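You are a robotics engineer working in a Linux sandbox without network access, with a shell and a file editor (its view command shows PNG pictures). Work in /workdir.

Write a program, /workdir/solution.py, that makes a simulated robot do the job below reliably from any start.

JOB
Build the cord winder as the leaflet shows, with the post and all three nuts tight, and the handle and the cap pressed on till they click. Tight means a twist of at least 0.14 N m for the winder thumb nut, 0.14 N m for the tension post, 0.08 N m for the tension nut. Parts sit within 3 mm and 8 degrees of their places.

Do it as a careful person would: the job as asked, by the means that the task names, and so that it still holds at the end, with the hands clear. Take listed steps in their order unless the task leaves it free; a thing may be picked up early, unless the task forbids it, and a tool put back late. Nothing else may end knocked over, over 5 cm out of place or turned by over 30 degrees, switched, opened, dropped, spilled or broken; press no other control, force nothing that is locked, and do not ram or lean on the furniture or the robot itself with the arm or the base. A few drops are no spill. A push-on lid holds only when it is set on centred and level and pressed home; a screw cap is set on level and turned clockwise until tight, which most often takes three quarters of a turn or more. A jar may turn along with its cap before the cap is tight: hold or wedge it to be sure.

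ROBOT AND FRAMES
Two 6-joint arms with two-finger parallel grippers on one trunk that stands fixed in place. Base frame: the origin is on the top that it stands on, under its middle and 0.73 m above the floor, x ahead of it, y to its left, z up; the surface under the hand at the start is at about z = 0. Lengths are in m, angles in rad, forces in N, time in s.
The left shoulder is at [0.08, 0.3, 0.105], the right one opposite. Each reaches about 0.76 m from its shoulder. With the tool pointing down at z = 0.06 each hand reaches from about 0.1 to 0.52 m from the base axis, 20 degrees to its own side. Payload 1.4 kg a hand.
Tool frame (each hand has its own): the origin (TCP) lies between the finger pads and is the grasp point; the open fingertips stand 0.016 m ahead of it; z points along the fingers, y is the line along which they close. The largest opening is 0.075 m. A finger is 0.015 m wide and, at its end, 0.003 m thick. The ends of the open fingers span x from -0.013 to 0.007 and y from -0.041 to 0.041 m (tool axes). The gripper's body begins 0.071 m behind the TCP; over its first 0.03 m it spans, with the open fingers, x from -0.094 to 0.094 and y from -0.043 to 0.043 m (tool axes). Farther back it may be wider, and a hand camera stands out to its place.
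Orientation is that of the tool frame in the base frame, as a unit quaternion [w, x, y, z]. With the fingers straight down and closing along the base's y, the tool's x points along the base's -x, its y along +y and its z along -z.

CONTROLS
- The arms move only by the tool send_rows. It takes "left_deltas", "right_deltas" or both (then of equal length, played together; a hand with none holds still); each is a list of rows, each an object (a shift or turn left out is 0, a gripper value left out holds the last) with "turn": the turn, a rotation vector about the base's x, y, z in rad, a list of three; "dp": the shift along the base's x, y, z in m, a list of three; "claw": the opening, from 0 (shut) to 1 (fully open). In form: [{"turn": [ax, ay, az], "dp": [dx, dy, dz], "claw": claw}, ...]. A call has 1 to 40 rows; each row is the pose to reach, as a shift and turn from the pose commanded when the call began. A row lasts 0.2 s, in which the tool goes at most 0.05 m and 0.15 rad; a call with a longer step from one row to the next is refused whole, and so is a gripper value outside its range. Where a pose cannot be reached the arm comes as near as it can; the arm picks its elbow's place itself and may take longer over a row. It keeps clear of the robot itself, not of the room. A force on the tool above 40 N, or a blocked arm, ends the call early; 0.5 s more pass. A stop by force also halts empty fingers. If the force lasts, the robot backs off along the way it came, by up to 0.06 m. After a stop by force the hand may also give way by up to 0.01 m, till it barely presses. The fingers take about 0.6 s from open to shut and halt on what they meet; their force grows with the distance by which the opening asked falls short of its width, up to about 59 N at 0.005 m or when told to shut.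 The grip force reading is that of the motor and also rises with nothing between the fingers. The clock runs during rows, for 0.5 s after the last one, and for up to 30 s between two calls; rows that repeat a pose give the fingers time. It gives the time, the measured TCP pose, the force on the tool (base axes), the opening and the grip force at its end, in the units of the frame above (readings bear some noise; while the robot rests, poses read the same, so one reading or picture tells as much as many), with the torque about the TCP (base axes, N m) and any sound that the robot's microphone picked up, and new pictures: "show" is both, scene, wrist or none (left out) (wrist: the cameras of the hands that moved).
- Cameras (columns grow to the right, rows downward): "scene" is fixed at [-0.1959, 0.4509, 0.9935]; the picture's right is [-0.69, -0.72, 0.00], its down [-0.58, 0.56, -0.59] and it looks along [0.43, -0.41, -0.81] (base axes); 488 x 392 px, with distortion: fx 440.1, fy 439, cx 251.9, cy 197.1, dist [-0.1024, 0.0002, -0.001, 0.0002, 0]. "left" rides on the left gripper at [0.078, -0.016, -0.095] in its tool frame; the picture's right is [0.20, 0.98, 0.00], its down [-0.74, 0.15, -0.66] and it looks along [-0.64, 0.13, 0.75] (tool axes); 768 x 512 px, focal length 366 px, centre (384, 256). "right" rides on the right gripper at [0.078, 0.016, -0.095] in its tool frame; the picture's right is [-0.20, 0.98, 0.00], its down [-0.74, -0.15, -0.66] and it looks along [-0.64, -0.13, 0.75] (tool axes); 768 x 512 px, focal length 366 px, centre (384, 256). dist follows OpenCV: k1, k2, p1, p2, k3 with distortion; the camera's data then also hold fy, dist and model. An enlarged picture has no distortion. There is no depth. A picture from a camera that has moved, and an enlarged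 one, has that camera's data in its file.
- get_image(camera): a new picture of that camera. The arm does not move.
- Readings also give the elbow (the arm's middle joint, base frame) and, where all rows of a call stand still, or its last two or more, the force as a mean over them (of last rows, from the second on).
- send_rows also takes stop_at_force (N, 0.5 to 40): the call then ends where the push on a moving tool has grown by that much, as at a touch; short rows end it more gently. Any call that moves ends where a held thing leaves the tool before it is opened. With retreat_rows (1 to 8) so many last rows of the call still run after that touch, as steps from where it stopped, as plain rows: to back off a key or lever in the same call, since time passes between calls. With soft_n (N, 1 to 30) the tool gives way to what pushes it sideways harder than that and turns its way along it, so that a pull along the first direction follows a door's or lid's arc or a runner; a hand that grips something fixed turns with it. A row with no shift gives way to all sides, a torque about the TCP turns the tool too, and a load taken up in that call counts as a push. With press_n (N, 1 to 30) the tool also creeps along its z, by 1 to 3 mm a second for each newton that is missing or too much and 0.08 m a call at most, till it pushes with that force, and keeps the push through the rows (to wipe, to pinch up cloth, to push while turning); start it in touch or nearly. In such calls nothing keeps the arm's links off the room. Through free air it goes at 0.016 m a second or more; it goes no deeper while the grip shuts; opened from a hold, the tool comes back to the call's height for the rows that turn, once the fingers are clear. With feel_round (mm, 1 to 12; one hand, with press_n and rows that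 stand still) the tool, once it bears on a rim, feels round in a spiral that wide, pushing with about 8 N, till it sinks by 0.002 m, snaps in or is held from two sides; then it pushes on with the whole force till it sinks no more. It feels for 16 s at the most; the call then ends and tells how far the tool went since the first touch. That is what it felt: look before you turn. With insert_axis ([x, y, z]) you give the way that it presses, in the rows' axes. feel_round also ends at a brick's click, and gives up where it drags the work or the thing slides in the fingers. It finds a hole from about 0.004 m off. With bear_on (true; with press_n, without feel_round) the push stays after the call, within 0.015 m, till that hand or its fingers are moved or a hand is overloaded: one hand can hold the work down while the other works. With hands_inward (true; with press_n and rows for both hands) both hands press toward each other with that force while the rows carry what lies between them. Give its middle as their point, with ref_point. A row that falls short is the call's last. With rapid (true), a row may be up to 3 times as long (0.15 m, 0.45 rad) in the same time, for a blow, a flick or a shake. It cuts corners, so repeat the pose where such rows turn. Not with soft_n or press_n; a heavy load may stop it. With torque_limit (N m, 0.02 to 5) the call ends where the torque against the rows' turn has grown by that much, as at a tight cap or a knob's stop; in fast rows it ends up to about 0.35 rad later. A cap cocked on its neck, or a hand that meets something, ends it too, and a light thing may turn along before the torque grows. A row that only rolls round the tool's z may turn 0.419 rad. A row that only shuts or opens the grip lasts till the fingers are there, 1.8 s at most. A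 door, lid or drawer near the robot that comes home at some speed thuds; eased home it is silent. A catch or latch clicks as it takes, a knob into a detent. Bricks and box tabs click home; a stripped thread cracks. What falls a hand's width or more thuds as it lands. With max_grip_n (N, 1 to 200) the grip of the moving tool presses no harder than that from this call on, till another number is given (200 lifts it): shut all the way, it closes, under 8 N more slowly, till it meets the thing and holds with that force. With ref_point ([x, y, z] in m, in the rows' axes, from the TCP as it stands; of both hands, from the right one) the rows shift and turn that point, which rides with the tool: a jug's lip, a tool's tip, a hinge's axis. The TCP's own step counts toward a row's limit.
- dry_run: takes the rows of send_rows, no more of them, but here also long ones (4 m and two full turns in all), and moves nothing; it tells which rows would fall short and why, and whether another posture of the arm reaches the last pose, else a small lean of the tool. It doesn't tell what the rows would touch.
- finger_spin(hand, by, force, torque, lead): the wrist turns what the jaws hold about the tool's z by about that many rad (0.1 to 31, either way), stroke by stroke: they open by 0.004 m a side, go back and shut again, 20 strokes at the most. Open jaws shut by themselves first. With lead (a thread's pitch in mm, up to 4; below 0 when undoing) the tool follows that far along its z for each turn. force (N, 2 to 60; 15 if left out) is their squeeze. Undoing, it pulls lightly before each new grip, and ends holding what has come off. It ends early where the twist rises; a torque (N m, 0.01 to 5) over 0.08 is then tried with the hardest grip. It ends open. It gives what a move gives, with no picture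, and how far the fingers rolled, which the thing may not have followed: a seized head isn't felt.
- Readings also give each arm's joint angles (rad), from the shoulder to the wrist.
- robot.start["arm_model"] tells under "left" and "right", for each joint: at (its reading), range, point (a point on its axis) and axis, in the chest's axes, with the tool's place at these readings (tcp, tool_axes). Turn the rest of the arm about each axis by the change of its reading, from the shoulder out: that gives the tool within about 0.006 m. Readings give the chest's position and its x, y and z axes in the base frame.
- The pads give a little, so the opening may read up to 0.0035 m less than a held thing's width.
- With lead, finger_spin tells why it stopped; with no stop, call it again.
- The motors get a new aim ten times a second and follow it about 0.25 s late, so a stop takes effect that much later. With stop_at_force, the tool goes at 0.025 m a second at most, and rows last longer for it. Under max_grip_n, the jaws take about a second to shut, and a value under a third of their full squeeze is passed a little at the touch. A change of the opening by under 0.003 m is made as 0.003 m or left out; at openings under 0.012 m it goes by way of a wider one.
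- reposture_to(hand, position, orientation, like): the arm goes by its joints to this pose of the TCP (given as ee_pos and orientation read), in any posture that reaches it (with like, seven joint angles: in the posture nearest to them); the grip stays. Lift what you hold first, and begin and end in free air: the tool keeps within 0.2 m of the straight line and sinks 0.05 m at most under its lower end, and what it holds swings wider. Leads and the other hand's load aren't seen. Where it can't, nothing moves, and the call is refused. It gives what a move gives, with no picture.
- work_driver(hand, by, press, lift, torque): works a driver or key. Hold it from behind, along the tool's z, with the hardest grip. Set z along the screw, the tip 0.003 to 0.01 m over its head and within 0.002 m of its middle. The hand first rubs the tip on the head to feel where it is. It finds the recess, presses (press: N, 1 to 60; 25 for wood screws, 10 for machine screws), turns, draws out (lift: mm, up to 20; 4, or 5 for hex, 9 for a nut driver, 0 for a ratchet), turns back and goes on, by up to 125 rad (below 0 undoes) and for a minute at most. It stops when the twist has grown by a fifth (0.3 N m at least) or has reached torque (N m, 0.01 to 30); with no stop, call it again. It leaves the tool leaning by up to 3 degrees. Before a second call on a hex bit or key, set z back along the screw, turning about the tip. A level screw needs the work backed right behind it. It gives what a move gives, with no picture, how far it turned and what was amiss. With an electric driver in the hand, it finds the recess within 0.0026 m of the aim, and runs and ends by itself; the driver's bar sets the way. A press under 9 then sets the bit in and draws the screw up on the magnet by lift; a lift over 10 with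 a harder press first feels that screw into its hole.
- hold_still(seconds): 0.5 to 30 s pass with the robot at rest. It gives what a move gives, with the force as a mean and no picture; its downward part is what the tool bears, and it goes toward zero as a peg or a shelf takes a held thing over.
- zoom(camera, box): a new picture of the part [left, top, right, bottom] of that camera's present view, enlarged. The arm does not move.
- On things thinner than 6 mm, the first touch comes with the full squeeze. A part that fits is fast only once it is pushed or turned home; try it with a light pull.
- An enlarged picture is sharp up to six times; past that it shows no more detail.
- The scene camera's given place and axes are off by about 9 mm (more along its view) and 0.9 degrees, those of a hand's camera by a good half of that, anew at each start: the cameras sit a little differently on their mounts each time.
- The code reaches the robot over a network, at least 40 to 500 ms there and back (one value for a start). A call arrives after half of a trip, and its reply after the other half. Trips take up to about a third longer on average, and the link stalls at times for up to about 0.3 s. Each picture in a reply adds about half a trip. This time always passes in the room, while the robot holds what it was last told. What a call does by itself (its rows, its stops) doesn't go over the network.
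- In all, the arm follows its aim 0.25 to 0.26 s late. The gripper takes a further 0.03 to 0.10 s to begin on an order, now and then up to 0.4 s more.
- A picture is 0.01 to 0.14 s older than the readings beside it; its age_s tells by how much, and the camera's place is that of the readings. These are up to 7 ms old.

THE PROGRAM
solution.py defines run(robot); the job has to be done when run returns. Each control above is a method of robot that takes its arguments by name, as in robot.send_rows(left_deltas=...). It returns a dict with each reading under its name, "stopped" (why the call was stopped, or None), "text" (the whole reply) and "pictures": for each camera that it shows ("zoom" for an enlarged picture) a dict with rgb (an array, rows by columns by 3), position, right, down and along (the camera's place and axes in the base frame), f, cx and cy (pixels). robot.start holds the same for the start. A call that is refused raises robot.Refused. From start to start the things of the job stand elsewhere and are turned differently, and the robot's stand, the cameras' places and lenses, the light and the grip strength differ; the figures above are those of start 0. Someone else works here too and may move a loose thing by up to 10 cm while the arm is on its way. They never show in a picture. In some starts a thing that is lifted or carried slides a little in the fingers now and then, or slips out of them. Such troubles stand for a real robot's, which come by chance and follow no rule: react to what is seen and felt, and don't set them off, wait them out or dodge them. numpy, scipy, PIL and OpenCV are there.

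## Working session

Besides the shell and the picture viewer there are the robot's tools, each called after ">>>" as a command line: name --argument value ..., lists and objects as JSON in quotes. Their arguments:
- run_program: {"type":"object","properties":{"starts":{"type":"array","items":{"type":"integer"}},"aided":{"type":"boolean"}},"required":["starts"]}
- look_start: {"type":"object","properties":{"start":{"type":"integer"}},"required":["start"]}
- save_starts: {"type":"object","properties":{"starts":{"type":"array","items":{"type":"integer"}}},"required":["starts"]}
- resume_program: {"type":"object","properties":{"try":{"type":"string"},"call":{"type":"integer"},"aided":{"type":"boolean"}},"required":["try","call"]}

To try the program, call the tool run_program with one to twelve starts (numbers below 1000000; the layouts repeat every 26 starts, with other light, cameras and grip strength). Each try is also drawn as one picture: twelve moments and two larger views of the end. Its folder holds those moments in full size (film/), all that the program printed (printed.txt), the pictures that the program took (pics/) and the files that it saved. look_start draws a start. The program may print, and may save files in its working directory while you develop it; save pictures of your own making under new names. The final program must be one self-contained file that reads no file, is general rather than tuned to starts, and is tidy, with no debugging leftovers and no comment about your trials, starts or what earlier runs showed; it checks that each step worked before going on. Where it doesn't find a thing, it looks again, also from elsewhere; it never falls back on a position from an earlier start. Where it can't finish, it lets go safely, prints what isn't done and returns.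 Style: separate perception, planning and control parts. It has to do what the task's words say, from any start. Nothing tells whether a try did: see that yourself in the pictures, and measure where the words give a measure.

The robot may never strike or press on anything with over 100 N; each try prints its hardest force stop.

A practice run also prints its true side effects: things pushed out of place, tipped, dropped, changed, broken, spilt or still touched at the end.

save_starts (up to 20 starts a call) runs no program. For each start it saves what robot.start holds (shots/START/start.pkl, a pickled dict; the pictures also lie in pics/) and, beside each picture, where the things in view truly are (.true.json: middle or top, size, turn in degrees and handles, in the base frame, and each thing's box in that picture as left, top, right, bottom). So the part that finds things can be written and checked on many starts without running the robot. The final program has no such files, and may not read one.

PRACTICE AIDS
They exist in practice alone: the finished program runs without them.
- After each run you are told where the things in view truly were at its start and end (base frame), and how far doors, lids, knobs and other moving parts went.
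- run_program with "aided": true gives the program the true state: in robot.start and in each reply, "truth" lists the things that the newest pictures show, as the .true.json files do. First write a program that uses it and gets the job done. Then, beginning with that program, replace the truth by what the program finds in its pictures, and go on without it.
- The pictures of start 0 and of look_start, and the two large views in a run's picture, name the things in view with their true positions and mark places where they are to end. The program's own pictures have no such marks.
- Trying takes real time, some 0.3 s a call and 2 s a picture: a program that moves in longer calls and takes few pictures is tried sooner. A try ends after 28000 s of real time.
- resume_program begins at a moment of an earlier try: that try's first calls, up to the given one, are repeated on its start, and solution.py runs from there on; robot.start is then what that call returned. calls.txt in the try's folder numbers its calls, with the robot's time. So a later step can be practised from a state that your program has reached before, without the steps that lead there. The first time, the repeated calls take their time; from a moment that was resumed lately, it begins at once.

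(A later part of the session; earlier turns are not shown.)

View /workdir/runs/012_start0/film.png

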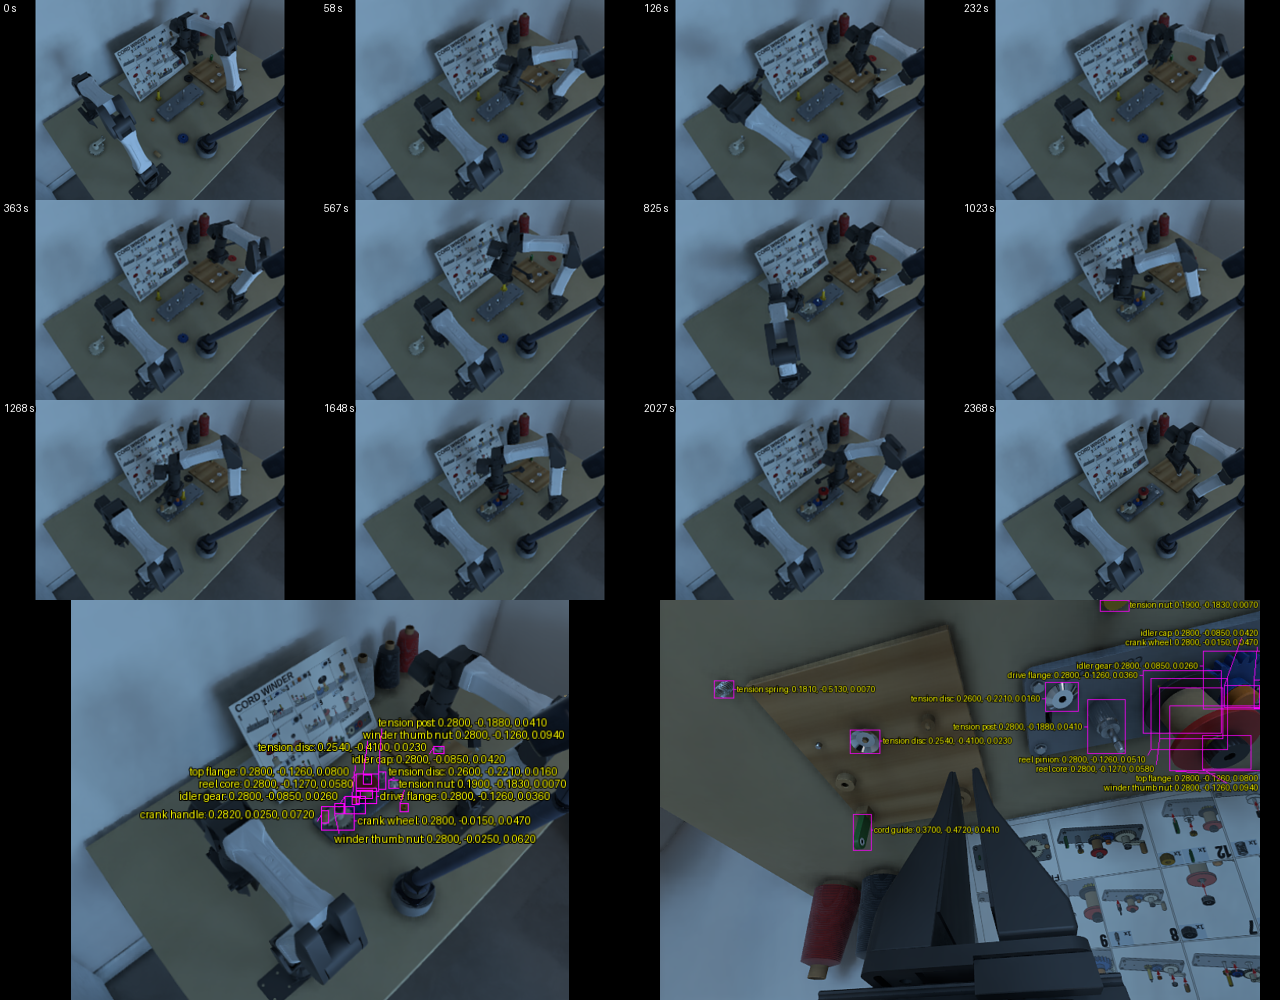

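```bash
cd /workdir; sed -n '231,$p' <(grep -v "stroke\|twist " runs/012_start0/log.txt) | grep -v "riddle\| search \|board sup 0.00" | cut -c1-170
```

```text
 322   found cord guide [ 367.5 -475.5   40.9] tilt 0 sup 0.93 vis 0.88 [0.72 0.96 0.  ] rest
 323   found thumb nut [ 430.6 -395.7    6. ] tilt 1 sup 0.60 vis 0.71 [0.8 1.  0. ] rest
 325   found tension spring [ 176.8 -514.8    6.6] tilt 0 sup 0.50 vis 1.00 [1. 1. 0.] rest
 329   found tension post [ 189.3 -566.     9. ] tilt 90 sup 0.57 vis 0.74 [0.85 0.99 0.18] rest
 333   found idler gear [115.4  40.8   9.7] tilt 0 sup 0.78 vis 1.00 [0.8 1.  0. ] rest
 335   found crank handle [140.9 187.5  14.4] tilt 90 sup 0.69 vis 1.00 [0.98 1.   0.  ] rest
 336   found idler cap [299.6  76.4   6.3] tilt 0 sup 0.87 vis 1.00 [0.9 1.  0. ] rest
 339  inspect idler gear right [115.4  40.8   9.7] 0/z0/0.78/1.00 180/z-0/0.26/-0.13 90/z-0/0.15/-0.30 90/z-0/0.15/-0.30 90/z-0/0.12/-0.35 lead 0.51
 339  plan 2.5 ('right', 8) 
 342   refit sup 0.81 [ 0.14 -0.47  0.24] doubt 1.9 err 1.3
 345   touch below 2.0 0.73 [-0.2  1.2  6.9]
 347   closed gap 18.7 of 20.0 [-0.2  1.6  1.1] [-0.3 -0.7 -0.1]
 351   load sup 0.62 [-0.84 -0.12  0.54  0.15 -0.22  0.29]
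 351   hover lean 8 gap 18.7 [ 0.39 -0.08  0.17 -0.01  0.04 -0.07] true z 61 (est 60.8) tilt 0 yaw -129
 357   gate 26.4 try 0 [-1.1 -0.2 28.1] [-1.3 -0.3 19.8] [-1.2  0.2 -0.2] true z 45 (est 45.7) tilt 0 yaw -129
 361   gate 19.5 try 0 [ 0.3  0.1 21.3] [-0.8 -0.5 13. ] [-0.4 -0.2  0.4] true z 38 (est 38.9) tilt 0 yaw -129
 363   gate 9.4 try 0 [-0.5 -0.5 11.2] [-0.7  0.2  2.7] [-0.1 -0.5  0.7] true z 28 (est 28.6) tilt 1 yaw -129
 369  check sup 0.64 vis 0.88 [ 0.04 -0.37  0.04  0.13 -0.56 -0.26]
 369   colour 9378 0.77
 369 STEP crank wheel t 684 cpu 172
 386   found crank wheel [364.3 371.8  30.7] tilt 0 sup 0.74 vis 1.00 [0.98 1.   0.  ] rest
 389  inspect crank wheel left [364.3 371.8  30.7] 0/z-1/0.72/1.00 0/z-1/0.72/0.98 75/z2/0.12/-0.47 76/z-0/0.15/-0.51 131/z-0/0.09/-0.59 lead 0.45
 389  plan 2.8 ('left', 8) 
 392   refit sup 0.71 [ 0.4 -1.4 -1.1] doubt 2.4 err 1.3
 394   touch below 20.1 None [1.1 0.9 1.1]
 395   closed gap 25.2 of 25.8 [ 0.47 -0.12 -0.26] [0.2 0.6 0.5]
 400   load sup 0.66 [-0.69 -0.1  -0.34  0.23 -0.11 -0.2 ]
 400   hover lean 8 gap 25.2 [ 0.53 -0.17  0.67 -0.18  0.1  -0.06] true z 99 (est 99.0) tilt 1 yaw -89
 406   gate 48.0 try 0 [-1.1  1.1 45.7] [-1.8  1.2 38.2] [ 1.6 -3.7  1.3] true z 86 (est 85.9) tilt 1 yaw -90
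 409   gate 39.5 try 0 [ 0.2  0.  38.3] [ 0.1  0.5 28.6] [ 1.1 -0.9  0.6] true z 76 (est 76.2) tilt 0 yaw -90
 411   gate 9.4 try 0 [ 0.1  0.5 11.6] [-0.   0.2  3.3] [ 0.   0.  -0.9] true z 50 (est 50.9) tilt 0 yaw -90
 417  check sup 0.70 vis 0.98 [ 0.02  0.29  0.11 -0.03  0.03 -0.03]
 417   colour 19564 0.67
 417 STEP crank handle t 782 cpu 182
 420  inspect crank handle left [140.9 187.5  14.4] 90/z-0/0.72/1.00 90/z-0/0.64/0.28 90/z-0/0.64/0.28 16/z-0/0.32/-0.03 173/z-1/0.30/-0.15 lead 0.35
 420  plan 7.4 ('left', 49) 
 423   refit sup 0.66 [-2.4 -0.2  0.4] doubt 1.9 err 3.6
 427   touch below 1.5 -5.3 [ 3.6  0.  11.2]
 430   closed gap 18.0 of 18.8 [-0.59 -0.16  0.67] [ 0.8 -0.8 -0.6]
 434   load sup 0.37 [ 3.4 -0.6 -2.  -1.6 11.7 -1. ]
 435   crank 0.64 0.98 [-0.06  0.39  0.3  -0.09  0.03 -0.11]
 435   hover lean 61 gap 18.0 [ 0.32  0.45 -0.11 -0.08 -0.   -0.04] true z 106 (est 104.3) tilt 0 yaw 94
 438   gate 24.0 try 0 [-0.1 -0.2 26.6] [ 1.8 -1.3 22. ] [0.9 0.3 2.7] true z 97 (est 93.8) tilt 11 yaw 92
 442   gate 24.0 try 1 [-0.4  0.2 25. ] [ 2.6 -1.4 21.8] [0.2 0.  1.2] true z 97 (est 93.5) tilt 9 yaw 93
 448   gate 24.0 try 2 [ 0.2  0.4 24.5] [ 1.6 -0.4 22. ] [-1.4  2.7  3.3] true z 97 (est 93.7) tilt 7 yaw 93
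 452   gate 24.0 try 3 [-0.4 -0.  23.4] [ 2.  -1.9 21.7] [0.1 0.4 2.7] true z 97 (est 93.4) tilt 5 yaw 93
 458   gate 24.0 try 4 [-0.6  0.3 26. ] [ 0.9 -0.6 21.9] [-0.1  1.2  2.9] true z 97 (est 93.6) tilt 5 yaw 94
 464   gate 24.0 try 5 [-0.2  1.  24.2] [ 1.6  0.1 21.5] [1.  0.6 1.8] true z 97 (est 93.2) tilt 4 yaw 94
 467   load sup 0.62 [-2.1 -0.3 -0.6  5.1 -1.2  2.5]
 468   crank 0.58 0.81 [ 0.1  0.5  0.5 -0.1  0.2 -5.4]
 468   hover lean 60 gap 18.0 [ 4.8 -0.6 -0.8 -0.1 -0.  -0. ] true z 106 (est 105.3) tilt 4 yaw 94
 474   gate 24.0 try 0 [-0.4  1.2 27.6] [ 3.4 -2.3 24.1] [0.5 1.9 2.3] true z 96 (est 95.1) tilt 3 yaw 100
 480   gate 24.0 try 1 [-0.9  1.  24.6] [ 2.9 -2.2 23.8] [0.7 1.5 2.4] true z 95 (est 94.9) tilt 2 yaw 100
 484   gate 24.0 try 2 [-0.3  0.2 25. ] [ 3.8 -2.4 24. ] [0.5 0.3 1.2] true z 95 (est 95.0) tilt 1 yaw 101
 488   gate 24.0 try 3 [-0.  0. 26.] [ 3.1 -2.4 23.6] [1.1 0.6 2.2] true z 95 (est 94.7) tilt 1 yaw 101
 492   gate 24.0 try 4 [ 0.  0. 27.] [ 3.9 -2.6 23.7] [-0.3  0.2  2.5] true z 95 (est 94.7) tilt 1 yaw 101
 496   gate 24.0 try 5 [-0.1  0.1 26.1] [ 2.9 -2.4 23.5] [ 0.3 -0.1  2.6] true z 95 (est 94.6) tilt 1 yaw 101
 499   load sup 0.63 [-2.1  0.8  4.  -2.8  4.  -1.9]
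 500   crank 0.61 0.85 [-0.1  0.2  0.5 -0.   0.1 -3.1]
 500   hover lean 64 gap 18.0 [ 2.3 -0.4 -0.5 -0.1  0.1 -0.1] true z 103 (est 101.8) tilt 2 yaw 101
 506   gate 24.0 try 0 [ 0.2 -0.1 25.8] [-0.6  0.4 16.8] [0.7 0.  1.4] true z 89 (est 88.1) tilt 2 yaw 92
 512   crank 0.6 0.73 [ 0.1  0.5  0.4 -0.   0.1  1.6]
 513  check sup 0.71 vis 1.00 [-0.2  0.4  1.2  0.5  0.  -0.5]
 513   colour 5244 0.4
 516   crank 0.66 0.83 [ 0.42 -0.41  0.62 -0.09 -0.03  0.35]
 519   closed gap 18.0 of 18.8 [-0.35 -0.61  0.01] [ 0.1 -0.1  0.4]
 522   press 8 [-0.3  0.1  6.4] 52.4 
 523   press 15 [ 0.4  0.1 12.6] 51.4 
 524   press 22 [ 0.4 -0.2 17.1] 50.0 snap
 529   crank 0.68 0.8 [ 0.3 -0.4  1.   0.1  0.   4.2]
 530  check sup 0.45 vis 1.00 [ 0.4  0.1 -0.6 -0.1 -0.   1. ]
 530   colour 2989 0.84
 530 STEP idler cap t 938 cpu 185
 533  inspect idler cap left [299.6  76.4   6.3] 0/z0/0.87/1.00 180/z-0/0.76/0.27 80/z-1/0.43/0.06 99/z0/0.34/0.01 112/z-1/0.30/-0.05 lead 0.47
 533  plan 2.6 ('right', 8) 
 537   refit sup 0.86 [-0.9 -1.   1.2] doubt 2.2 err 3.8
 540   touch below 2.3 1.6 [-0.5  0.2  2.4]
 542   closed gap 16.8 of 18.0 [0.4 1.1 0.7] [0.3 0.8 1.3]
 546   load sup 0.76 [-0.6 -0.   0.  -0.3  0.2 -1.1]
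 546   hover lean 8 gap 16.8 [ 0.42 -0.19  0.22  0.09 -0.12 -0.11] true z 54 (est 55.0) tilt 0 yaw -111
 550   gate 5.6 try 0 [-0.3  0.   7.9] [-1.2 -0.5  1.8] [0.2 0.9 4.5] true z 43 (est 44.4) tilt 0 yaw -112
 553   press 8 [ 0.5 -0.2  5.9] 38.4 
 554   press 15 [ 0.4  0.7 13.5] 37.9 
 555   press 22 [-0.1  0.8 18. ] 36.2 snap
 560  check sup 0.89 vis 1.00 [-1.2 -0.6  1.2 -0.1  0.  -1.1]
 560   colour 1794 0.86
 560 STEP thumb nut on the crank wheel t 989 cpu 188
 563   found top flange [ 291.6 -604.2    6.1] tilt 1 sup 0.99 vis 1.00 [0.9 1.  0. ] rest
 564  inspect thumb nut right [ 232.7 -459.8   19.2] 0/z12/0.73/1.00 40/z17/0.43/0.23 40/z13/0.36/0.07 lead 0.42
 564  plan 2.5 ('right', 8) 
 566   board sup 0.63 vis 0.46 [-0.9 -1.2  0.3 -0.2 -0.3 -0.2]
 567   refit sup 0.73 [ 0.8   0.16 -0.71] doubt 1.4 err 2.9
 570   touch below 3.3 2.3 [ 0.3 -0.2  7.2]
 572   closed gap 22.8 of 23.6 [-0.  -0.4  1.2] [ 0.6 -0.3 -0.3]
 576   load sup 0.70 [-0.57 -0.16  0.95  0.14  0.54  0.55]
 576   hover lean 8 gap 22.8 [ 0.58 -0.44  0.28  0.12 -0.03  0.04] true z 80 (est 80.3) tilt 1 yaw 26
 582   gate 9.0 try 0 [-0.2 -0.7 10.3] [-0.8 -0.   5.4] [0.7 1.1 3.7] true z 68 (est 67.7) tilt 0 yaw 28
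 590   arc [ -2.9 234.9]
 675  check sup 0.62 vis 1.00 [-0.   0.2 -0.9 -0.1 -0.1  1.8]
 675   colour 2745 0.93
 675 STEP drive flange t 1281 cpu 190
 678  inspect drive flange right [ 369.3 -271.6    5.9] 0/z-0/0.65/1.00 180/z-0/0.31/-0.05 lead 0.38
 678  plan 2.6 ('right', 8) 
 680   board sup 0.63 vis 0.64 [-0.4  -0.88 -0.51 -0.23 -0.27 -0.4 ]
 681   refit sup 0.67 [0.6  0.6  0.13] doubt 1.4 err 1.2
 684   touch below 1.0 -0.61 [1.1 1.  7.3]
 687   closed gap 26.6 of 28.2 [0.1 1.3 0.3] [ 1.4  0.  -0.3]
 691   load sup 0.57 [ 0.3 -0.1  0.6  0.2  1.5  1.9]
 691   hover lean 9 gap 26.6 [ 0.05  0.4  -0.22  0.03 -0.03  0.  ] true z 109 (est 109.7) tilt 1 yaw -3
 697   gate 66.9 try 0 [ 0.2 -0.6 68.9] [-0.  -1.6 59. ] [1. 0. 1.] true z 94 (est 94.0) tilt 1 yaw -1
 700   gate 56.5 try 0 [ 0.1 -0.5 59.1] [-0.3 -1.5 49.7] [-0.2  0.   0.7] true z 84 (est 84.7) tilt 1 yaw -1
 702   gate 5.5 try 0 [-0.1 -1.3  8.3] [ 0.3 -1.1  6. ] [1.  0.4 8.9] true z 41 (est 40.9) tilt 0 yaw -1
 704   gate 5.5 try 1 [ 0.9 -0.8  7. ] [ 0.6 -1.   6.1] [ 0.3 -0.2  8.5] true z 41 (est 41.1) tilt 0 yaw -13
 706   gate 5.5 try 2 [ 1.2 -1.4  7.2] [ 0.9 -1.7  5.8] [ 0.5 -0.3  8.6] true z 41 (est 40.7) tilt 0 yaw 11
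 708   gate 5.5 try 3 [-0.  -1.   8.1] [ 0.1 -0.9  6.1] [1.2 0.4 9. ] true z 41 (est 41.0) tilt 0 yaw -25
 710   gate 5.5 try 4 [ 1.7 -1.   7.4] [ 1.4 -1.1  5.9] [-0.3  0.3  9.2] true z 41 (est 40.9) tilt 0 yaw 23
 712   gate 5.5 try 5 [2.  0.6 8.2] [1.4 0.4 5.9] [1.3 1.  9.1] true z 41 (est 40.9) tilt 0 yaw -37
 714   gate 5.5 try 6 [ 1.  -1.4  7.4] [ 0.8 -1.3  5.8] [0.6 0.6 9.5] true z 41 (est 40.7) tilt 0 yaw 35
 716   gate 5.5 try 7 [-0.3 -1.2  7.4] [-0.6 -0.9  6. ] [-0.1  0.3 10.2] true z 41 (est 41.0) tilt 0 yaw -49
 718   gate 5.5 try 8 [ 0.3 -1.8  6.6] [-0.  -2.1  5.9] [-0.1 -0.1 10.5] true z 41 (est 40.9) tilt 1 yaw 47
 720   gate 5.5 try 9 [ 0.3 -1.5  6.6] [ 0.3 -0.9  6.1] [0.5 0.4 9.4] true z 41 (est 41.1) tilt 0 yaw -61
 722   gate 5.5 try 10 [ 1.1 -1.7  6.5] [ 0.6 -1.7  6. ] [1.4 1.2 9. ] true z 41 (est 40.9) tilt 1 yaw 59
 724   gate 5.5 try 11 [-0.2 -0.9  6.5] [-0.4 -0.8  5.8] [ 0.4  0.6 10.1] true z 41 (est 40.8) tilt 0 yaw -73
 724 PRINT Trying again, as the drive flange does not go down
 732  check sup 0.53 vis 0.82 [ 0.1 -0.4  0.7  0.1  1.3 20.9]
 732   colour 5787 0.91
 732 STEP reel core t 1393 cpu 192
 735  inspect reel core right [ 144.1 -446.3   21.7] 0/z0/0.82/1.00 lead 0.55
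 735  plan 2.7 ('right', 8) 
 737   board sup 0.73 vis 0.62 [-0.28 -0.86 -0.22 -0.   -0.14 -0.07]
 738   refit sup 0.75 [ 0.42 -0.44 -0.34] doubt 1.3 err 2.3
 740   touch below 26.1 None [1.1 0.8 0.1]
 741   closed gap 33.1 of 34.0 [-0.8  1.   1.4] [-0.2 -0.3  0.5]
 745   load sup 0.64 [-0.5 -0.5  0.   0.3 -0.1 -1.7]
 745   hover lean 7 gap 33.1 [ 0.26 -0.29  0.06  0.02  0.02 -0.09] true z 129 (est 128.5) tilt 0 yaw 168
 751   gate 61.1 try 0 [ 0.7 -0.9 63.3] [ 1.  -1.2 53.1] [1.1 0.9 0.3] true z 111 (est 110.2) tilt 1 yaw 166
 757   gate 5.6 try 0 [ 0.7 -0.9  8.2] [ 0.21 -0.78  0.65] [1.4 0.8 4.1] true z 58 (est 57.7) tilt 1 yaw 166
 763  check sup 0.77 vis 0.92 [-0.3 -1.1  1.1  0.2 -0.4 -0.8]
 763   colour 7722 0.58
 763 STEP top flange t 1443 cpu 194
 766  inspect top flange right [ 291.6 -604.2    6.1] 0/z-0/0.92/1.00 175/z3/0.40/0.15 lead 0.63
 766  plan 2.6 ('right', 8) 
 769   refit sup 0.92 [ 0.38 -0.04 -0.11] doubt 1.9 err 1.2
 774   touch below 3.0 1.7 [ 1.1 -1.6  8. ]
 777   closed gap 54.2 of 56.0 [-0.6 -0.   2.1] [1.1 0.1 0.2]
 781   load sup 0.77 [-0.1  -0.1   0.93  0.08  0.2  -0.01]
 781   hover lean 8 gap 54.2 [-0.08 -0.11 -0.03 -0.04 -0.04 -0.06] true z 109 (est 108.9) tilt 1 yaw -139
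 784   gate 23.4 try 0 [ 0.  -0.3 25.5] [ 0.4 -1.8 14.4] [1.2 1.1 0.9] true z 94 (est 93.3) tilt 1 yaw -139
 790   gate 13.0 try 0 [ 0.6 -0.3 14.2] [ 0.5 -0.6  5.8] [0.7 0.9 1.3] true z 85 (est 84.6) tilt 1 yaw -139
 793   gate 5.7 try 0 [ 0.  -0.4  7.3] [ 0.81 -0.59  0.24] [-0.1 -0.5  4.9] true z 80 (est 79.1) tilt 0 yaw -139
 799  check sup 0.88 vis 0.87 [ 0.3  -0.59  0.35  0.13 -0.25 -0.54]
 799   colour 12453 0.89
 799 STEP thumb nut on the reel t 1497 cpu 196
 802  inspect thumb nut right [ 430.6 -395.7    6. ] 0/z-0/0.59/1.00 38/z1/0.36/0.10 38/z1/0.35/0.06 77/z0/0.34/0.04 180/z4/0.33/-0.03 lead 0.31
 802  plan 2.6 ('right', 8) 
 804   board sup 0.72 vis 0.32 [-0.89 -0.76 -0.59 -0.14 -0.09 -0.27]
 805   refit sup 0.56 [0.37 0.31 0.33] doubt 1.6 err 2.9
 809   touch below 3.0 1.8 [0.6 0.4 7.7]
 814   closed gap 22.8 of 23.6 [-1.7  1.3  2.4] [ 1.1 -0.5 -0.5]
 818   load sup 0.69 [ 0.7 -0.2  0.8  0.2  0.4  1.7]
 818   hover lean 8 gap 22.8 [ 0.56  0.22  0.36  0.   -0.12  0.08] true z 110 (est 110.0) tilt 1 yaw -107
 824   gate 9.4 try 0 [ 0.7 -0.7 10.5] [ 1.1 -1.   9.8] [1.9 1.1 7.7] true z 105 (est 104.1) tilt 1 yaw -105
 827   gate 9.4 try 1 [ 0.3  0.1 10.9] [-0.7 -0.4  5.2] [ 0.2 -0.1  3.7] true z 100 (est 99.5) tilt 0 yaw -105
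 835   arc [ -5.7 234.9]
 903  check sup 0.67 vis 1.00 [-0.33 -0.01 -0.05  0.09  0.39  0.39]
 903   colour 2831 0.73
 903 STEP tension post t 1742 cpu 198
 906  inspect tension post right [ 189.3 -566.     9. ] 90/z-0/0.60/1.00 91/z-1/0.64/0.98 109/z-7/0.30/-0.21 lead 0.33
 906  plan 8.3 ('right', 56) 
 908   board sup 0.95 vis 0.16 [-1.7  2.2 -3.2  1.5 -0.3 -0.3]
 909   refit sup 0.54 [0.38 0.51 0.43] doubt 1.6 err 1.9
 912   touch below 1.5 -0.1 [-0.8 -1.   5.6]
 914   closed gap 17.0 of 18.0 [-1.1  0.4  1.2] [-1.  -2.8  1. ]
 918   load sup 0.63 [ 0.74 -0.02  0.76  0.06 -0.06  0.43]
 918   hover lean 56 gap 17.0 [ 0.09 -0.19  0.08  0.01 -0.12  0.12] true z 52 (est 52.3) tilt 1 yaw 172
 920   gauge 0.16
 927   gate 8.1 try 0 [-0.2 -1.   8.4] [7.  2.6 8. ] [-0.7 -1.2  4.3] true z 49 (est 49.0) tilt 2 yaw 172
 933   gate 8.1 try 1 [ 2.8 -0.9  8.1] [ 6.8 -0.2  8. ] [-0.4 -0.9  3.9] true z 49 (est 49.0) tilt 1 yaw 171
 936   gate 8.1 try 2 [-0.1  0.2  8.7] [6.1 2.3 8.2] [ 0.5 -1.2  3.8] true z 49 (est 49.1) tilt 1 yaw 172
 940   gate 8.1 try 3 [-0.  -0.1  7.9] [2.1 0.6 6.9] [-4.2  0.1  7.5] true z 48 (est 47.9) tilt 4 yaw 172
 943   gate 8.1 try 4 [0.2 0.4 8.2] [0.5 0.7 4. ] [-4.1 -1.6  6.4] true z 45 (est 45.0) tilt 0 yaw 171
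 949  check sup 0.66 vis 0.95 [ 0.2 -0.2  4.1  0.1  0.8 -1.1]
 949   colour 6995 0.77
 958   closed gap 16.8 of 18.0 [-0.6  2.2  0.1] [0.3 0.8 0.4]
 965   arc [-0.  80.2]
1065  check sup 0.66 vis 1.00 [ 0.49 -0.63 -0.05 -0.58 -0.05 -0.11]
1065   colour 3525 0.68
1065 STEP lower tension disc t 2047 cpu 201
1068  inspect tension disc right [ 252.  -347.9   20. ] 0/z17/0.73/1.00 0/z17/0.73/0.99 179/z13/0.51/0.63 lead 0.31
1068  plan 2.5 ('right', 0) 
1070   board sup 0.75 vis 0.84 [-0.81 -0.95 -0.05 -0.   -0.14 -0.21]
1071   refit sup 0.76 [-0.01  0.38  0.28] doubt 1.2 err 2.3
1075   touch below 1.5 0.93 [0.8 0.1 8.1]
1077   closed gap 26.4 of 28.0 [-0.6  1.7  1. ] [-0.6 -0.2  1.6]
1081   load sup 0.61 [-0.18  0.16 -0.31  0.4  -0.84 -0.02]
1081   hover lean 1 gap 26.4 [-0.16  0.43  0.35  0.1  -0.24 -0.01] true z 82 (est 82.2) tilt 175 yaw -88
1087   gate 25.6 try 0 [ 1.9 -2.2 29.1] [ 2.2 -2.9 24.1] [ 1.4 -1.1  5.1] true z 74 (est 73.5) tilt 167 yaw -89
1093   gate 25.6 try 1 [ 1.2 -2.7 28.9] [ 1.2 -3.1 22.7] [ 1.7 -1.8  5.8] true z 74 (est 72.1) tilt 159 yaw -91
1099  check sup 0.11 vis 0.80 [-0.3 -0.  -3.1  0.   0.  -0. ]
1099   colour 2838 0.83
1102  check sup 0.09 vis 0.88 [-0.   0.3  2.8 -0.  -0.1  1.3]
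1102   colour 2132 0.88
1105  check sup 0.07 vis 0.89 [-0.   0.3  3.4 -0.  -0.1 -0. ]
1105   colour 2149 0.91
1108   found tension disc [ 273.1 -230.4   16.3] tilt 0 sup 0.59 vis 0.93 [0.88 0.61 0.  ] rest
1111  inspect tension disc right [ 273.1 -230.4   16.3] 0/z14/0.70/1.00 180/z14/0.34/0.06 lead 0.43
1111  plan 2.5 ('right', 8) 
1113   board sup 0.95 vis 0.17 [-0.  -1.3 -0.6 -0.1 -0.1 -0.1]
1114   refit sup 0.75 [ 0.89 -0.16  0.  ] doubt 1.2 err 2.5
1118   touch below 1.5 1.0 [ 0.  -0.1 10.3]
1123   closed gap 0.0 of 28.0 [-1.2  1.8  0.7] [-2.  -1.3  4.2]
1123 PRINT Trying again, as the fingers did not close on the tension disc
1129  inspect tension disc right [ 273.9 -231.3   17. ] 0/z14/0.72/1.00 180/z14/0.33/-0.01 lead 0.45
1129  plan 2.5 ('right', 8) 
1131   board sup 0.90 vis 0.25 [-0.4 -1.1 -0.7 -0.  -0.  -0.1]
1132   refit sup 0.76 [ 0.31  0.53 -0.2 ] doubt 1.2 err 2.5
1136   touch below 1.5 0.81 [-1.1 -0.5 11.4]
1141 PRINT Trying again, as the right arm was stopped: stopped in row 1 (right hand): the held thing left the tool; the commanded pose is now the measured one
1148  inspect tension disc right [ 266.  -228.8   17.1] 0/z14/0.73/1.00 180/z14/0.31/-0.06 lead 0.46
1148  plan 2.5 ('right', 8) 
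1150   board sup 0.95 vis 0.27 [-2.3 -1.2  1.9 -1.  -0.  -0.3]
1151   refit sup 0.75 [-0.51  0.02  0.01] doubt 1.2 err 2.4
1154   touch below 1.5 -3.4 [-1.2 -4.7 11.6]
1156   closed gap 0.0 of 28.0 [ 0.64 -0.88  0.26] [-0.2 -0.3  0.4]
1156 PRINT Trying again, as the fingers did not close on the tension disc
1162  inspect tension disc right [ 253.7 -223.8   21.4] 0/z14/0.74/1.00 180/z14/0.31/-0.06 lead 0.47
1162  plan 2.5 ('right', 8) 
1164   board sup 0.96 vis 0.27 [-2.  -1.2  2.  -1.2 -0.  -0.4]
1165   refit sup 0.78 [-0.03 -0.04 -0.2 ] doubt 1.2 err 2.4
1168   touch below 1.5 -3.2 [-2.1 -5.8 11.3]
1170   closed gap 0.0 of 28.0 [-0.6 -1.6  0.2] [ 0.4 -1.9  0.4]
1170 PRINT Trying again, as the fingers did not close on the tension disc
1176  inspect tension disc right [ 254.2 -224.    21.1] 0/z14/0.73/1.00 180/z14/0.32/-0.05 lead 0.46
1176  plan 2.5 ('right', 8) 
1178   board sup 0.95 vis 0.28 [-1.4 -1.3  2.2 -1.1 -0.1 -0.2]
1179   refit sup 0.79 [-0.02 -0.22  0.21] doubt 1.2 err 2.4
1182   touch below 1.5 -4.0 [-1.4 -5.5 11.7]
1184   closed gap 0.0 of 28.0 [-1.8  0.  -0.4] [ 1.1  0.6 -0.2]
1184 PRINT Trying again, as the fingers did not close on the tension disc
1190  inspect tension disc right [ 253.9 -224.4   22. ] 0/z14/0.73/1.00 180/z14/0.32/-0.04 lead 0.46
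1190  plan 2.5 ('right', 8) 
1192   board sup 0.94 vis 0.28 [-2.4 -1.4  1.7 -1.   0.  -0.4]
1193   refit sup 0.74 [-0.38 -0.3   0.02] doubt 1.2 err 2.5
1196   touch below 1.5 -4.7 [-2.5 -6.8 13.2]
1198   closed gap 0.0 of 28.0 [-0.7 -1.4  0.2] [0.5 0.3 0.4]
1198 PRINT Trying again, as the fingers did not close on the tension disc
1204  inspect tension disc right [ 253.2 -225.    22.6] 0/z14/0.72/1.00 180/z14/0.33/0.02 lead 0.45
1204  plan 2.5 ('right', 8) 
1206   board sup 0.97 vis 0.28 [-2.  -1.3  1.8 -1.1  0.  -0.3]
1207   refit sup 0.77 [-0.31 -0.11 -0.08] doubt 1.2 err 2.4
1210   touch below 1.5 -4.0 [-2.3 -5.7 13. ]
1213   closed gap 0.0 of 28.0 [ 1.2 -0.2  1.2] [ 0.7  0.1 -0.3]
1213 PRINT Trying again, as the fingers did not close on the tension disc
1219  inspect tension disc right [ 253.8 -224.5   21.9] 0/z14/0.73/1.00 180/z14/0.31/-0.06 lead 0.46
1219  plan 2.5 ('right', 8) 
1221   board sup 0.96 vis 0.28 [-2.2 -1.5  1.9 -1.  -0.  -0.4]
1222   refit sup 0.76 [-0.41 -0.04  0.43] doubt 1.2 err 2.4
1225   touch below 1.5 -4.2 [-1.6 -4.8 12.6]
1227   closed gap 0.0 of 28.0 [ 0.03 -0.61  0.92] [ 1.6  0.4 -0.5]
1227 PRINT Trying again, as the fingers did not close on the tension disc
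1233  inspect tension disc right [ 253.5 -224.6   22.1] 0/z14/0.70/1.00 180/z14/0.29/-0.14 lead 0.43
1233  plan 2.5 ('right', 8) 
1235   board sup 0.95 vis 0.28 [-1.7 -1.4  1.7 -1.1 -0.  -0.3]
1236   refit sup 0.74 [ 0.4  -0.19  0.34] doubt 1.2 err 2.5
1239   touch below 1.5 -4.3 [-2.4 -5.4 14.2]
1243   closed gap 0.2 of 28.0 [ 0.4 -0.   1.7] [-1.8 -1.4 -0.5]
1243 PRINT Trying again, as the fingers did not close on the tension disc
1249  inspect tension disc right [ 253.7 -224.6   21.9] 0/z14/0.72/1.00 180/z14/0.31/-0.07 lead 0.45
1249  plan 2.5 ('right', 8) 
1251   board sup 0.96 vis 0.28 [-2.1 -1.3  1.9 -0.9  0.  -0.3]
1252   refit sup 0.74 [-0.   -0.03  0.37] doubt 1.2 err 2.4
1255   touch below 1.5 -4.0 [-1.3 -5.9 13.5]
1257   closed gap 0.0 of 28.0 [-0.27 -0.74  0.95] [ 0.6 -0.5  1. ]
1257 PRINT Trying again, as the fingers did not close on the tension disc
1263  inspect tension disc right [ 257.3 -225.9   22. ] 0/z14/0.71/1.00 180/z14/0.31/-0.06 lead 0.44
1263  plan 2.5 ('right', 8) 
1265   board sup 0.96 vis 0.28 [-1.5 -1.   1.9 -1.  -0.  -0.1]
1266   refit sup 0.72 [-0.47  0.06  0.06] doubt 1.2 err 2.4
1269   touch below 1.5 -3.9 [-2.5 -6.2 13.7]
1271   closed gap 0.0 of 28.0 [1.6 0.3 1.8] [0.7 0.5 0.4]
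1271 PRINT Trying again, as the fingers did not close on the tension disc
1275 PRINT Not done: lower tension disc, upper tension disc, tension spring, cord guide, tension nut
```

```bash
cd /workdir; cat src/f_scanning.py; grep -n "#DEV" src/[a-g]*.py | grep -v f_scanning| cut -c1-220
```

```text
# ======================================================================================
# Perception: what lies on the table
# ======================================================================================

def grown(mask, pixels):
    """A mask widened by some pixels, or narrowed if they are fewer than none."""
    disc = cv2.getStructuringElement(cv2.MORPH_ELLIPSE, (2 * abs(int(pixels)) + 1,) * 2)
    return (cv2.dilate if pixels > 0 else cv2.erode)(mask.astype(np.uint8), disc) > 0


def tones_against_table(view):
    """A view's tones less those of the table; the grey fingers tell what the table looks like in this light."""
    tones = view.picture.tones()
    fingers = grown(view.picture.paint(np.zeros(tones.shape[:2], np.uint8), *view.hand_parts[0]), -4)
    table, samples = np.median(tones[fingers], axis=0) + np.float32([0.74, 0.12, 0.28]), tones[::6, ::6].reshape(-1, 3)
    for reach in (0.1, 0.06):
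        near = samples[np.linalg.norm((samples - table) * [0.2, 1, 1], axis=1) < reach]
        table = np.median(near, axis=0) if len(near) > 200 else table
    return tones - table


def even_ground(tones, region, tone, leeway):
    """Where in a region the tones are those of a ground that changes only slowly about a tone."""
    def near(reference, reach):
        away = tones - reference
        return region & (np.hypot(away[..., 1], away[..., 2]) < reach * leeway) & (away[..., 0] > -0.7) & (away[..., 0] < 0.6)

    weights = near(tone, 1.4).astype(np.float32)[..., None]
    sums = cv2.blur(np.concatenate([tones * weights, weights], -1), (81, 81))
    return near((sums[..., :3] + 0.02 * tone) / (sums[..., 3:] + 0.02), 1.0)


@functools.lru_cache(2)
def face_and_features(mesh):
    """The top face of the plate or the board, and what stands on it."""
    slab, *features = mesh.solids
    return Mesh(np.concatenate([slab[2:] - [0, 0, 0.1], slab[2:]])[[1, 0, 2, 3]]), Mesh(*features, *[LETTERING] * (mesh is PLATE))


class Scan:
    """A wide view, taken apart into bare ground, known things and what is strange."""

    def __init__(self, view):
        self.view, self.tones = view, tones_against_table(view)
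        self.hand = view.hand_mask(view.picture, 7)
        slopes = sum(cv2.Sobel(self.tones, cv2.CV_32F, *order, scale=1 / 8) ** 2 for order in ((1, 0), (0, 1))).sum(-1)
        self.sharp = slopes > 0.035 ** 2 + 12 * np.median(slopes[::4, ::4])
        self.table = grown(grown(even_ground(self.tones, ~self.hand, np.zeros(3, np.float32), 0.07) & ~self.sharp, -3), 3)
        self.known = self.strange = np.zeros_like(self.hand)

    def outline(self, mesh, T):
        return self.view.picture.paint(np.zeros(self.hand.shape, np.uint8), mesh, inv(self.view.camera) @ T) > 0

    @functools.lru_cache(16)
    def coloured(self, kind):
        """Where the picture has the colour of a kind of part."""
        away = self.tones - kind.tone
        hue = np.hypot(away[..., 1], away[..., 2]) / (0.09 + 0.3 * np.linalg.norm(kind.tone[1:]))
        return (hue < 1) & (np.abs(away[..., 0]) < 0.6) & ~self.table

    def scale(self, point):
        """Pixels to a metre at a point."""
        return self.view.picture.f / max(apply(inv(self.view.camera), point)[2], 0.05)

    def bare_on(self, fixture):
        """Where the plate or the board shows as it is, with nothing on it."""
        margin = 2 + 2.5 * MM * self.scale(fixture.middle)
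        face, features = (self.outline(mesh, fixture.pose) for mesh in face_and_features(fixture.mesh))
        inside = grown(face, -margin) & ~grown(features, margin) & ~self.hand
        rest = grown(self.outline(fixture.mesh, fixture.pose), margin) & ~inside
        if inside.sum() < 200:
            return rest
        tone = np.median(self.tones[inside], axis=0)
        hues, hue = self.tones[..., 1:], tone[1:]
        away = hues - np.clip(hues @ hue / (hue @ hue), 0, 1)[..., None] * hue
        return even_ground(self.tones, inside, tone, 0.1) & ~self.sharp | rest & (np.hypot(away[..., 0], away[..., 1]) < 0.13)

    def hidden(self, things):
        """What the hand, its arm and the tall fixtures hide."""
        mask = self.outline(UPPER_ARM, self.view.arm.links(self.view.q)[1])
        for thing in things:
            if thing.mesh in (SHOULDER, POLE, LEAFLET, CONE, FOLDED_ARM):
                mask |= self.outline(thing.mesh, thing.pose)
        return grown(mask, 6) | self.hand

    def explain(self, part):
        """Strike a part off what is strange."""
        self.known = self.known | grown(self.outline(part.mesh, part.pose), 3 + 3.5 * MM * self.scale(part.middle))
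        self.strange = self.strange & ~self.known

    def compare(self, things, tabletop):
        """Mark as strange what none of the things explains; tabletop holds the search grid's cells on the table."""
        for thing in things:
            if thing.kind:
                self.explain(thing)
            elif thing.mesh in (PLATE, BOARD):
                self.known = self.known | self.bare_on(thing)
        ground = self.view.on_level(np.indices(self.hand.shape[::-1]).T, 5 * MM)
        strange = tabletop[SEARCH_GRID.index(ground)] & ~self.table & ~self.hidden(things) & ~self.known
        self.strange = grown(grown(grown(strange, 2), -4), 2)

    def plain(self, part, things):
        """Where a part is not hidden by the hand or by another thing."""
        covers = [self.outline(mesh, self.view.camera @ T) for mesh, T in hiding(self.view, things, part.middle, part.mesh.size)
                  if mesh not in (PLATE, BOARD) and np.linalg.norm(apply(T, mesh.centre)) < self.distance(part.middle) + 20 * MM]
        return ~self.hand & ~np.any(covers, axis=0)

    def distance(self, point):
        return np.linalg.norm(point - self.view.camera[:3, 3])

    def lacks(self, part, things):
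        """Whether the place of a part is in plain view and has nothing of its colour."""
        if self.distance(part.middle) > 0.5 or not self.view.picture.contains(self.view.pixels(part.middle), 25):
            return False
        place = grown(self.outline(part.mesh, part.pose), 6 * MM * self.scale(part.middle))
        plain = place & self.plain(part, things) & ~self.hidden(things)
        return plain.sum() > 0.8 * place.sum() and (plain & self.coloured(part.kind)).sum() < 0.03 * place.sum()

    def has_colour(self, part, things):
        """Whether what can be seen of a fitted part has its colour."""
        inside = self.outline(part.mesh, part.pose) & self.plain(part, [thing for thing in things if thing.middle[2] > part.middle[2]])
        DEV.say('  colour', inside.sum(), self.coloured(part.kind)[inside].mean() if inside.any() else 0)  #DEV
        return inside.any() and self.coloured(part.kind)[inside].mean() > 0.25

    def leads(self, blob):
        """The kinds of part that a patch of the picture may show, each with the point at which to look for it."""
        found = {}
        for kind in dict.fromkeys(KIT):
            piece = (blob & self.coloured(kind)).astype(np.float32)
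            left, top, width, height = cv2.boundingRect(piece.astype(np.uint8))
            scale = self.scale(self.view.on_level([left + width / 2, top + height / 2], 10 * MM))
            if piece.sum() > (0.12 * kind.mesh.size ** 2 + 10e-6) * scale ** 2 and max(width, height) < 0.17 * scale:
                pixel = cv2.minMaxLoc(cv2.stackBlur(piece, (2 * int(1.3 * kind.mesh.size * scale) + 1,) * 2))[3]
                found[kind] = self.view.on_level(pixel, 5 * MM + kind.mesh.centre[2] / 2)
        return found

    def bears_out(self, part):
        """Whether a fitted part fills a strange patch of its own colour that ends at its outline."""
        inside, scale = self.outline(part.mesh, part.pose) & ~self.hand, self.scale(part.middle)
        around = grown(inside, 4 + 5 * MM * scale) & ~grown(inside, 2 + 1.5 * MM * scale)
        coloured = self.coloured(part.kind)
        if not inside.any():
            return False
        DEV.share = np.array([coloured[inside].mean(), self.strange[inside].mean(), (coloured & ~self.known)[around].mean()])  #DEV
        filled = coloured[inside].mean() > 0.4 and self.strange[inside].mean() > (0.3 if part.kind in (HANDLE, CORE) else 0.55)
        return filled and (coloured & ~self.known)[around].mean() < 0.3


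def blobs_of(mask):
    """The connected patches of a mask, the largest first."""
    count, labels, stats, _ = cv2.connectedComponentsWithStats(mask.astype(np.uint8))
    return [labels == i for i in sorted(range(1, count), key=lambda i: -stats[i, cv2.CC_STAT_AREA])[:30]]


def tabletop_of(bare):
    """The cells of the search grid that lie on the table, from those that were seen bare."""
    patches = blobs_of(grown(grown(bare, -2), 2))
    cells = np.argwhere(np.any([patch for patch in patches if patch.sum() > 0.2 * patches[0].sum()], axis=0))
    hull = cv2.convexHull(cells[:, ::-1].astype(np.int32))
    return grown(cv2.fillConvexPoly(np.zeros(bare.shape, np.uint8), hull, 1), -2)


def possible_cones(stand, bare, tabletop):
    """The foremost places beside the leaflet at which cones of cord may stand, as the table was not seen bare there."""
    covered = (ndimage.distance_transform_edt(~bare) * SEARCH_GRID.pitch > 41 * MM) & grown(tabletop, 30)
    cones = []
    for x in np.r_[-625:-264:30, 265:720:20]:
        points = apply(stand, lattice([x], np.arange(-15, 110, 5), [0]) * MM)
        cones += [Thing(CONE, upright(*point[:2])) for point in points[covered[SEARCH_GRID.index(points)]][:1]]
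    return cones


def likely_parts(view, picture, leads, things, guesses):
    """Of the kinds that the leads name, those that fit an enlarged picture, the one that explains most of it first."""
    fits = [(fit, kind) for kind, point in leads.items()
            for fit in search_part(view, picture, kind, point, 9 * MM + 0.4 * kind.mesh.size, things, guesses)[:1]]
    fits = sorted((item for item in fits if item[0].support > 0.35 and item[0].visible > 0.7), key=lambda item: -item[0].evidence)
    DEV.fits = {kind: fit for fit, kind in fits}  #DEV
    return [Thing(kind.mesh, view.camera @ fit.pose, kind) for fit, kind in fits]


class Poll:
    """How a part lies, as several views tell it."""

    def __init__(self, kind):
        self.kind, self.votes = kind, []

    def alike(self, a, b):
        agreement = a[:3, 2] @ b[:3, 2]
        return (abs(agreement) if self.kind.reversible else agreement) > 0.95 and (self.kind is not CRANK or a[:3, 0] @ b[:3, 0] > 0.95)

    def add(self, view, fits, weight):
        fresh = []
        for fit in fits:
            T = view.camera @ fit.pose
            if fit.support > 0.33 and not any(self.alike(T, other) for other, _ in fresh):
                fresh.append((T, weight * (fit.support - 0.27) * max(fit.evidence, 0) / max(fits[0].evidence, 1e-9)))
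        self.votes += fresh

    def result(self):
        """The likeliest pose, and by how much it leads."""
        totals = [sum(weight for other, weight in self.votes if self.alike(T, other)) + 1e-3 * own for T, own in self.votes]
        best = self.votes[int(np.argmax(totals))][0]
        rivals = [total for (T, _), total in zip(self.votes, totals) if not self.alike(T, best)]
        return best @ self.kind.flip if self.kind.reversible and best[2, 2] < 0 else best, max(totals) - max(rivals, default=0.0)
src/f_finding.py:305:    DEV.say('  refit sup %.2f' % fit.support, (middle - part.middle) * 1e3, 'doubt %.1f err %.1f' % (doubt * 1e3, error * 1e3))  #DEV
```

```bash
cd /workdir; cat tools/dev.py; ls runs/012_start0/pics | wc -l; ls runs/012_start0/pics | tail -4
```

```text
## Context 3
Memory: keep <300 MB per run (OOM kills runs: "simulator could not run this start"). Stick-slip: ~2.5 mrad rms per try; kp ~[100,120,100,10,10,10]; vertical ~0.6-0.9 N/mm.
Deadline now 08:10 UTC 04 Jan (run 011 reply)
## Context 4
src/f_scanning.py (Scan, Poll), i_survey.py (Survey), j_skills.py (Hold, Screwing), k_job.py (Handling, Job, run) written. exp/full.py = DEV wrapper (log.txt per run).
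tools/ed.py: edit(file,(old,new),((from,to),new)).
# development helpers (not part of the solution)
import glob, pickle, time, os, sys
def load_src(g, upto=None):
    for f in sorted(glob.glob('/workdir/src/*.py')):
        if upto and os.path.basename(f)[0]>upto: break
        exec(compile(open(f).read(), f, 'exec'), g)
class Recorder:
    def __init__(s, robot):
        s._r=robot; s.start=robot.start; s.Refused=robot.Refused; s._f=open('log.pkl','wb'); s._t=time.time(); s._n=0
        s._dump('start',{},robot.start)
    def _dump(s,name,kw,r):
        d={k:v for k,v in r.items() if k!='pictures'}
        d['pictures']={c:{k:v for k,v in p.items() if k!='rgb'} for c,p in r.get('pictures',{}).items()}
        pickle.dump((s._n,name,kw,d,time.time()-s._t),s._f); s._f.flush(); s._n+=1
    def note(s,tag,**kw):
        pickle.dump((s._n-1,'note:'+tag,kw,{},time.time()-s._t),s._f); s._f.flush()
    def __getattr__(s,name):
        fn=getattr(s._r,name)
        def call(**kw):
            try: r=fn(**kw)
            except s.Refused as e:
                s._dump(name,kw,{'text':'REFUSED '+str(e)}); raise
            s._dump(name,kw,r); return r
        return call
def read_log(run):
    out=[]; f=open(run+'/log.pkl','rb')
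    while True:
        try: out.append(pickle.load(f))
        except EOFError: return out
def pic_files(run):
    """(call index, camera) -> png file, by order."""
    L=read_log(run); out={}
    for cam in ('left','right','scene','zoom'):
        files=sorted(glob.glob(run+f'/pics/*_{cam}.png'),key=lambda f:int(os.path.basename(f).split('_')[0]))
        calls=[n for n,name,kw,r,t in L if cam in r.get('pictures',{})]
        if len(files)!=len(calls): print('picture count differs',cam,len(files),len(calls))
        for n,f in zip(calls,files): out[n,cam]=f
    return out
def load_pic(run,n,cam,L=None,F=None):
    import cv2
    L=L or read_log(run); F=F or pic_files(run)
    r=next(r for m,name,kw,r,t in L if m==n and not name.startswith('note'))
    p=dict(r['pictures'][cam]); p['rgb']=cv2.imread(F[n,cam])[:,:,::-1].copy()
    return p
def one_thread():
    import ctypes,numpy,scipy.linalg
        lib=ctypes.CDLL(l)
        for f in('scipy_openblas_set_num_threads64_','scipy_openblas_set_num_threads','openblas_set_num_threads64_','openblas_set_num_threads'):
            if hasattr(lib,f): getattr(lib,f)(1)
814
980_right.json
980_right.png
981_zoom.json
981_zoom.png
```

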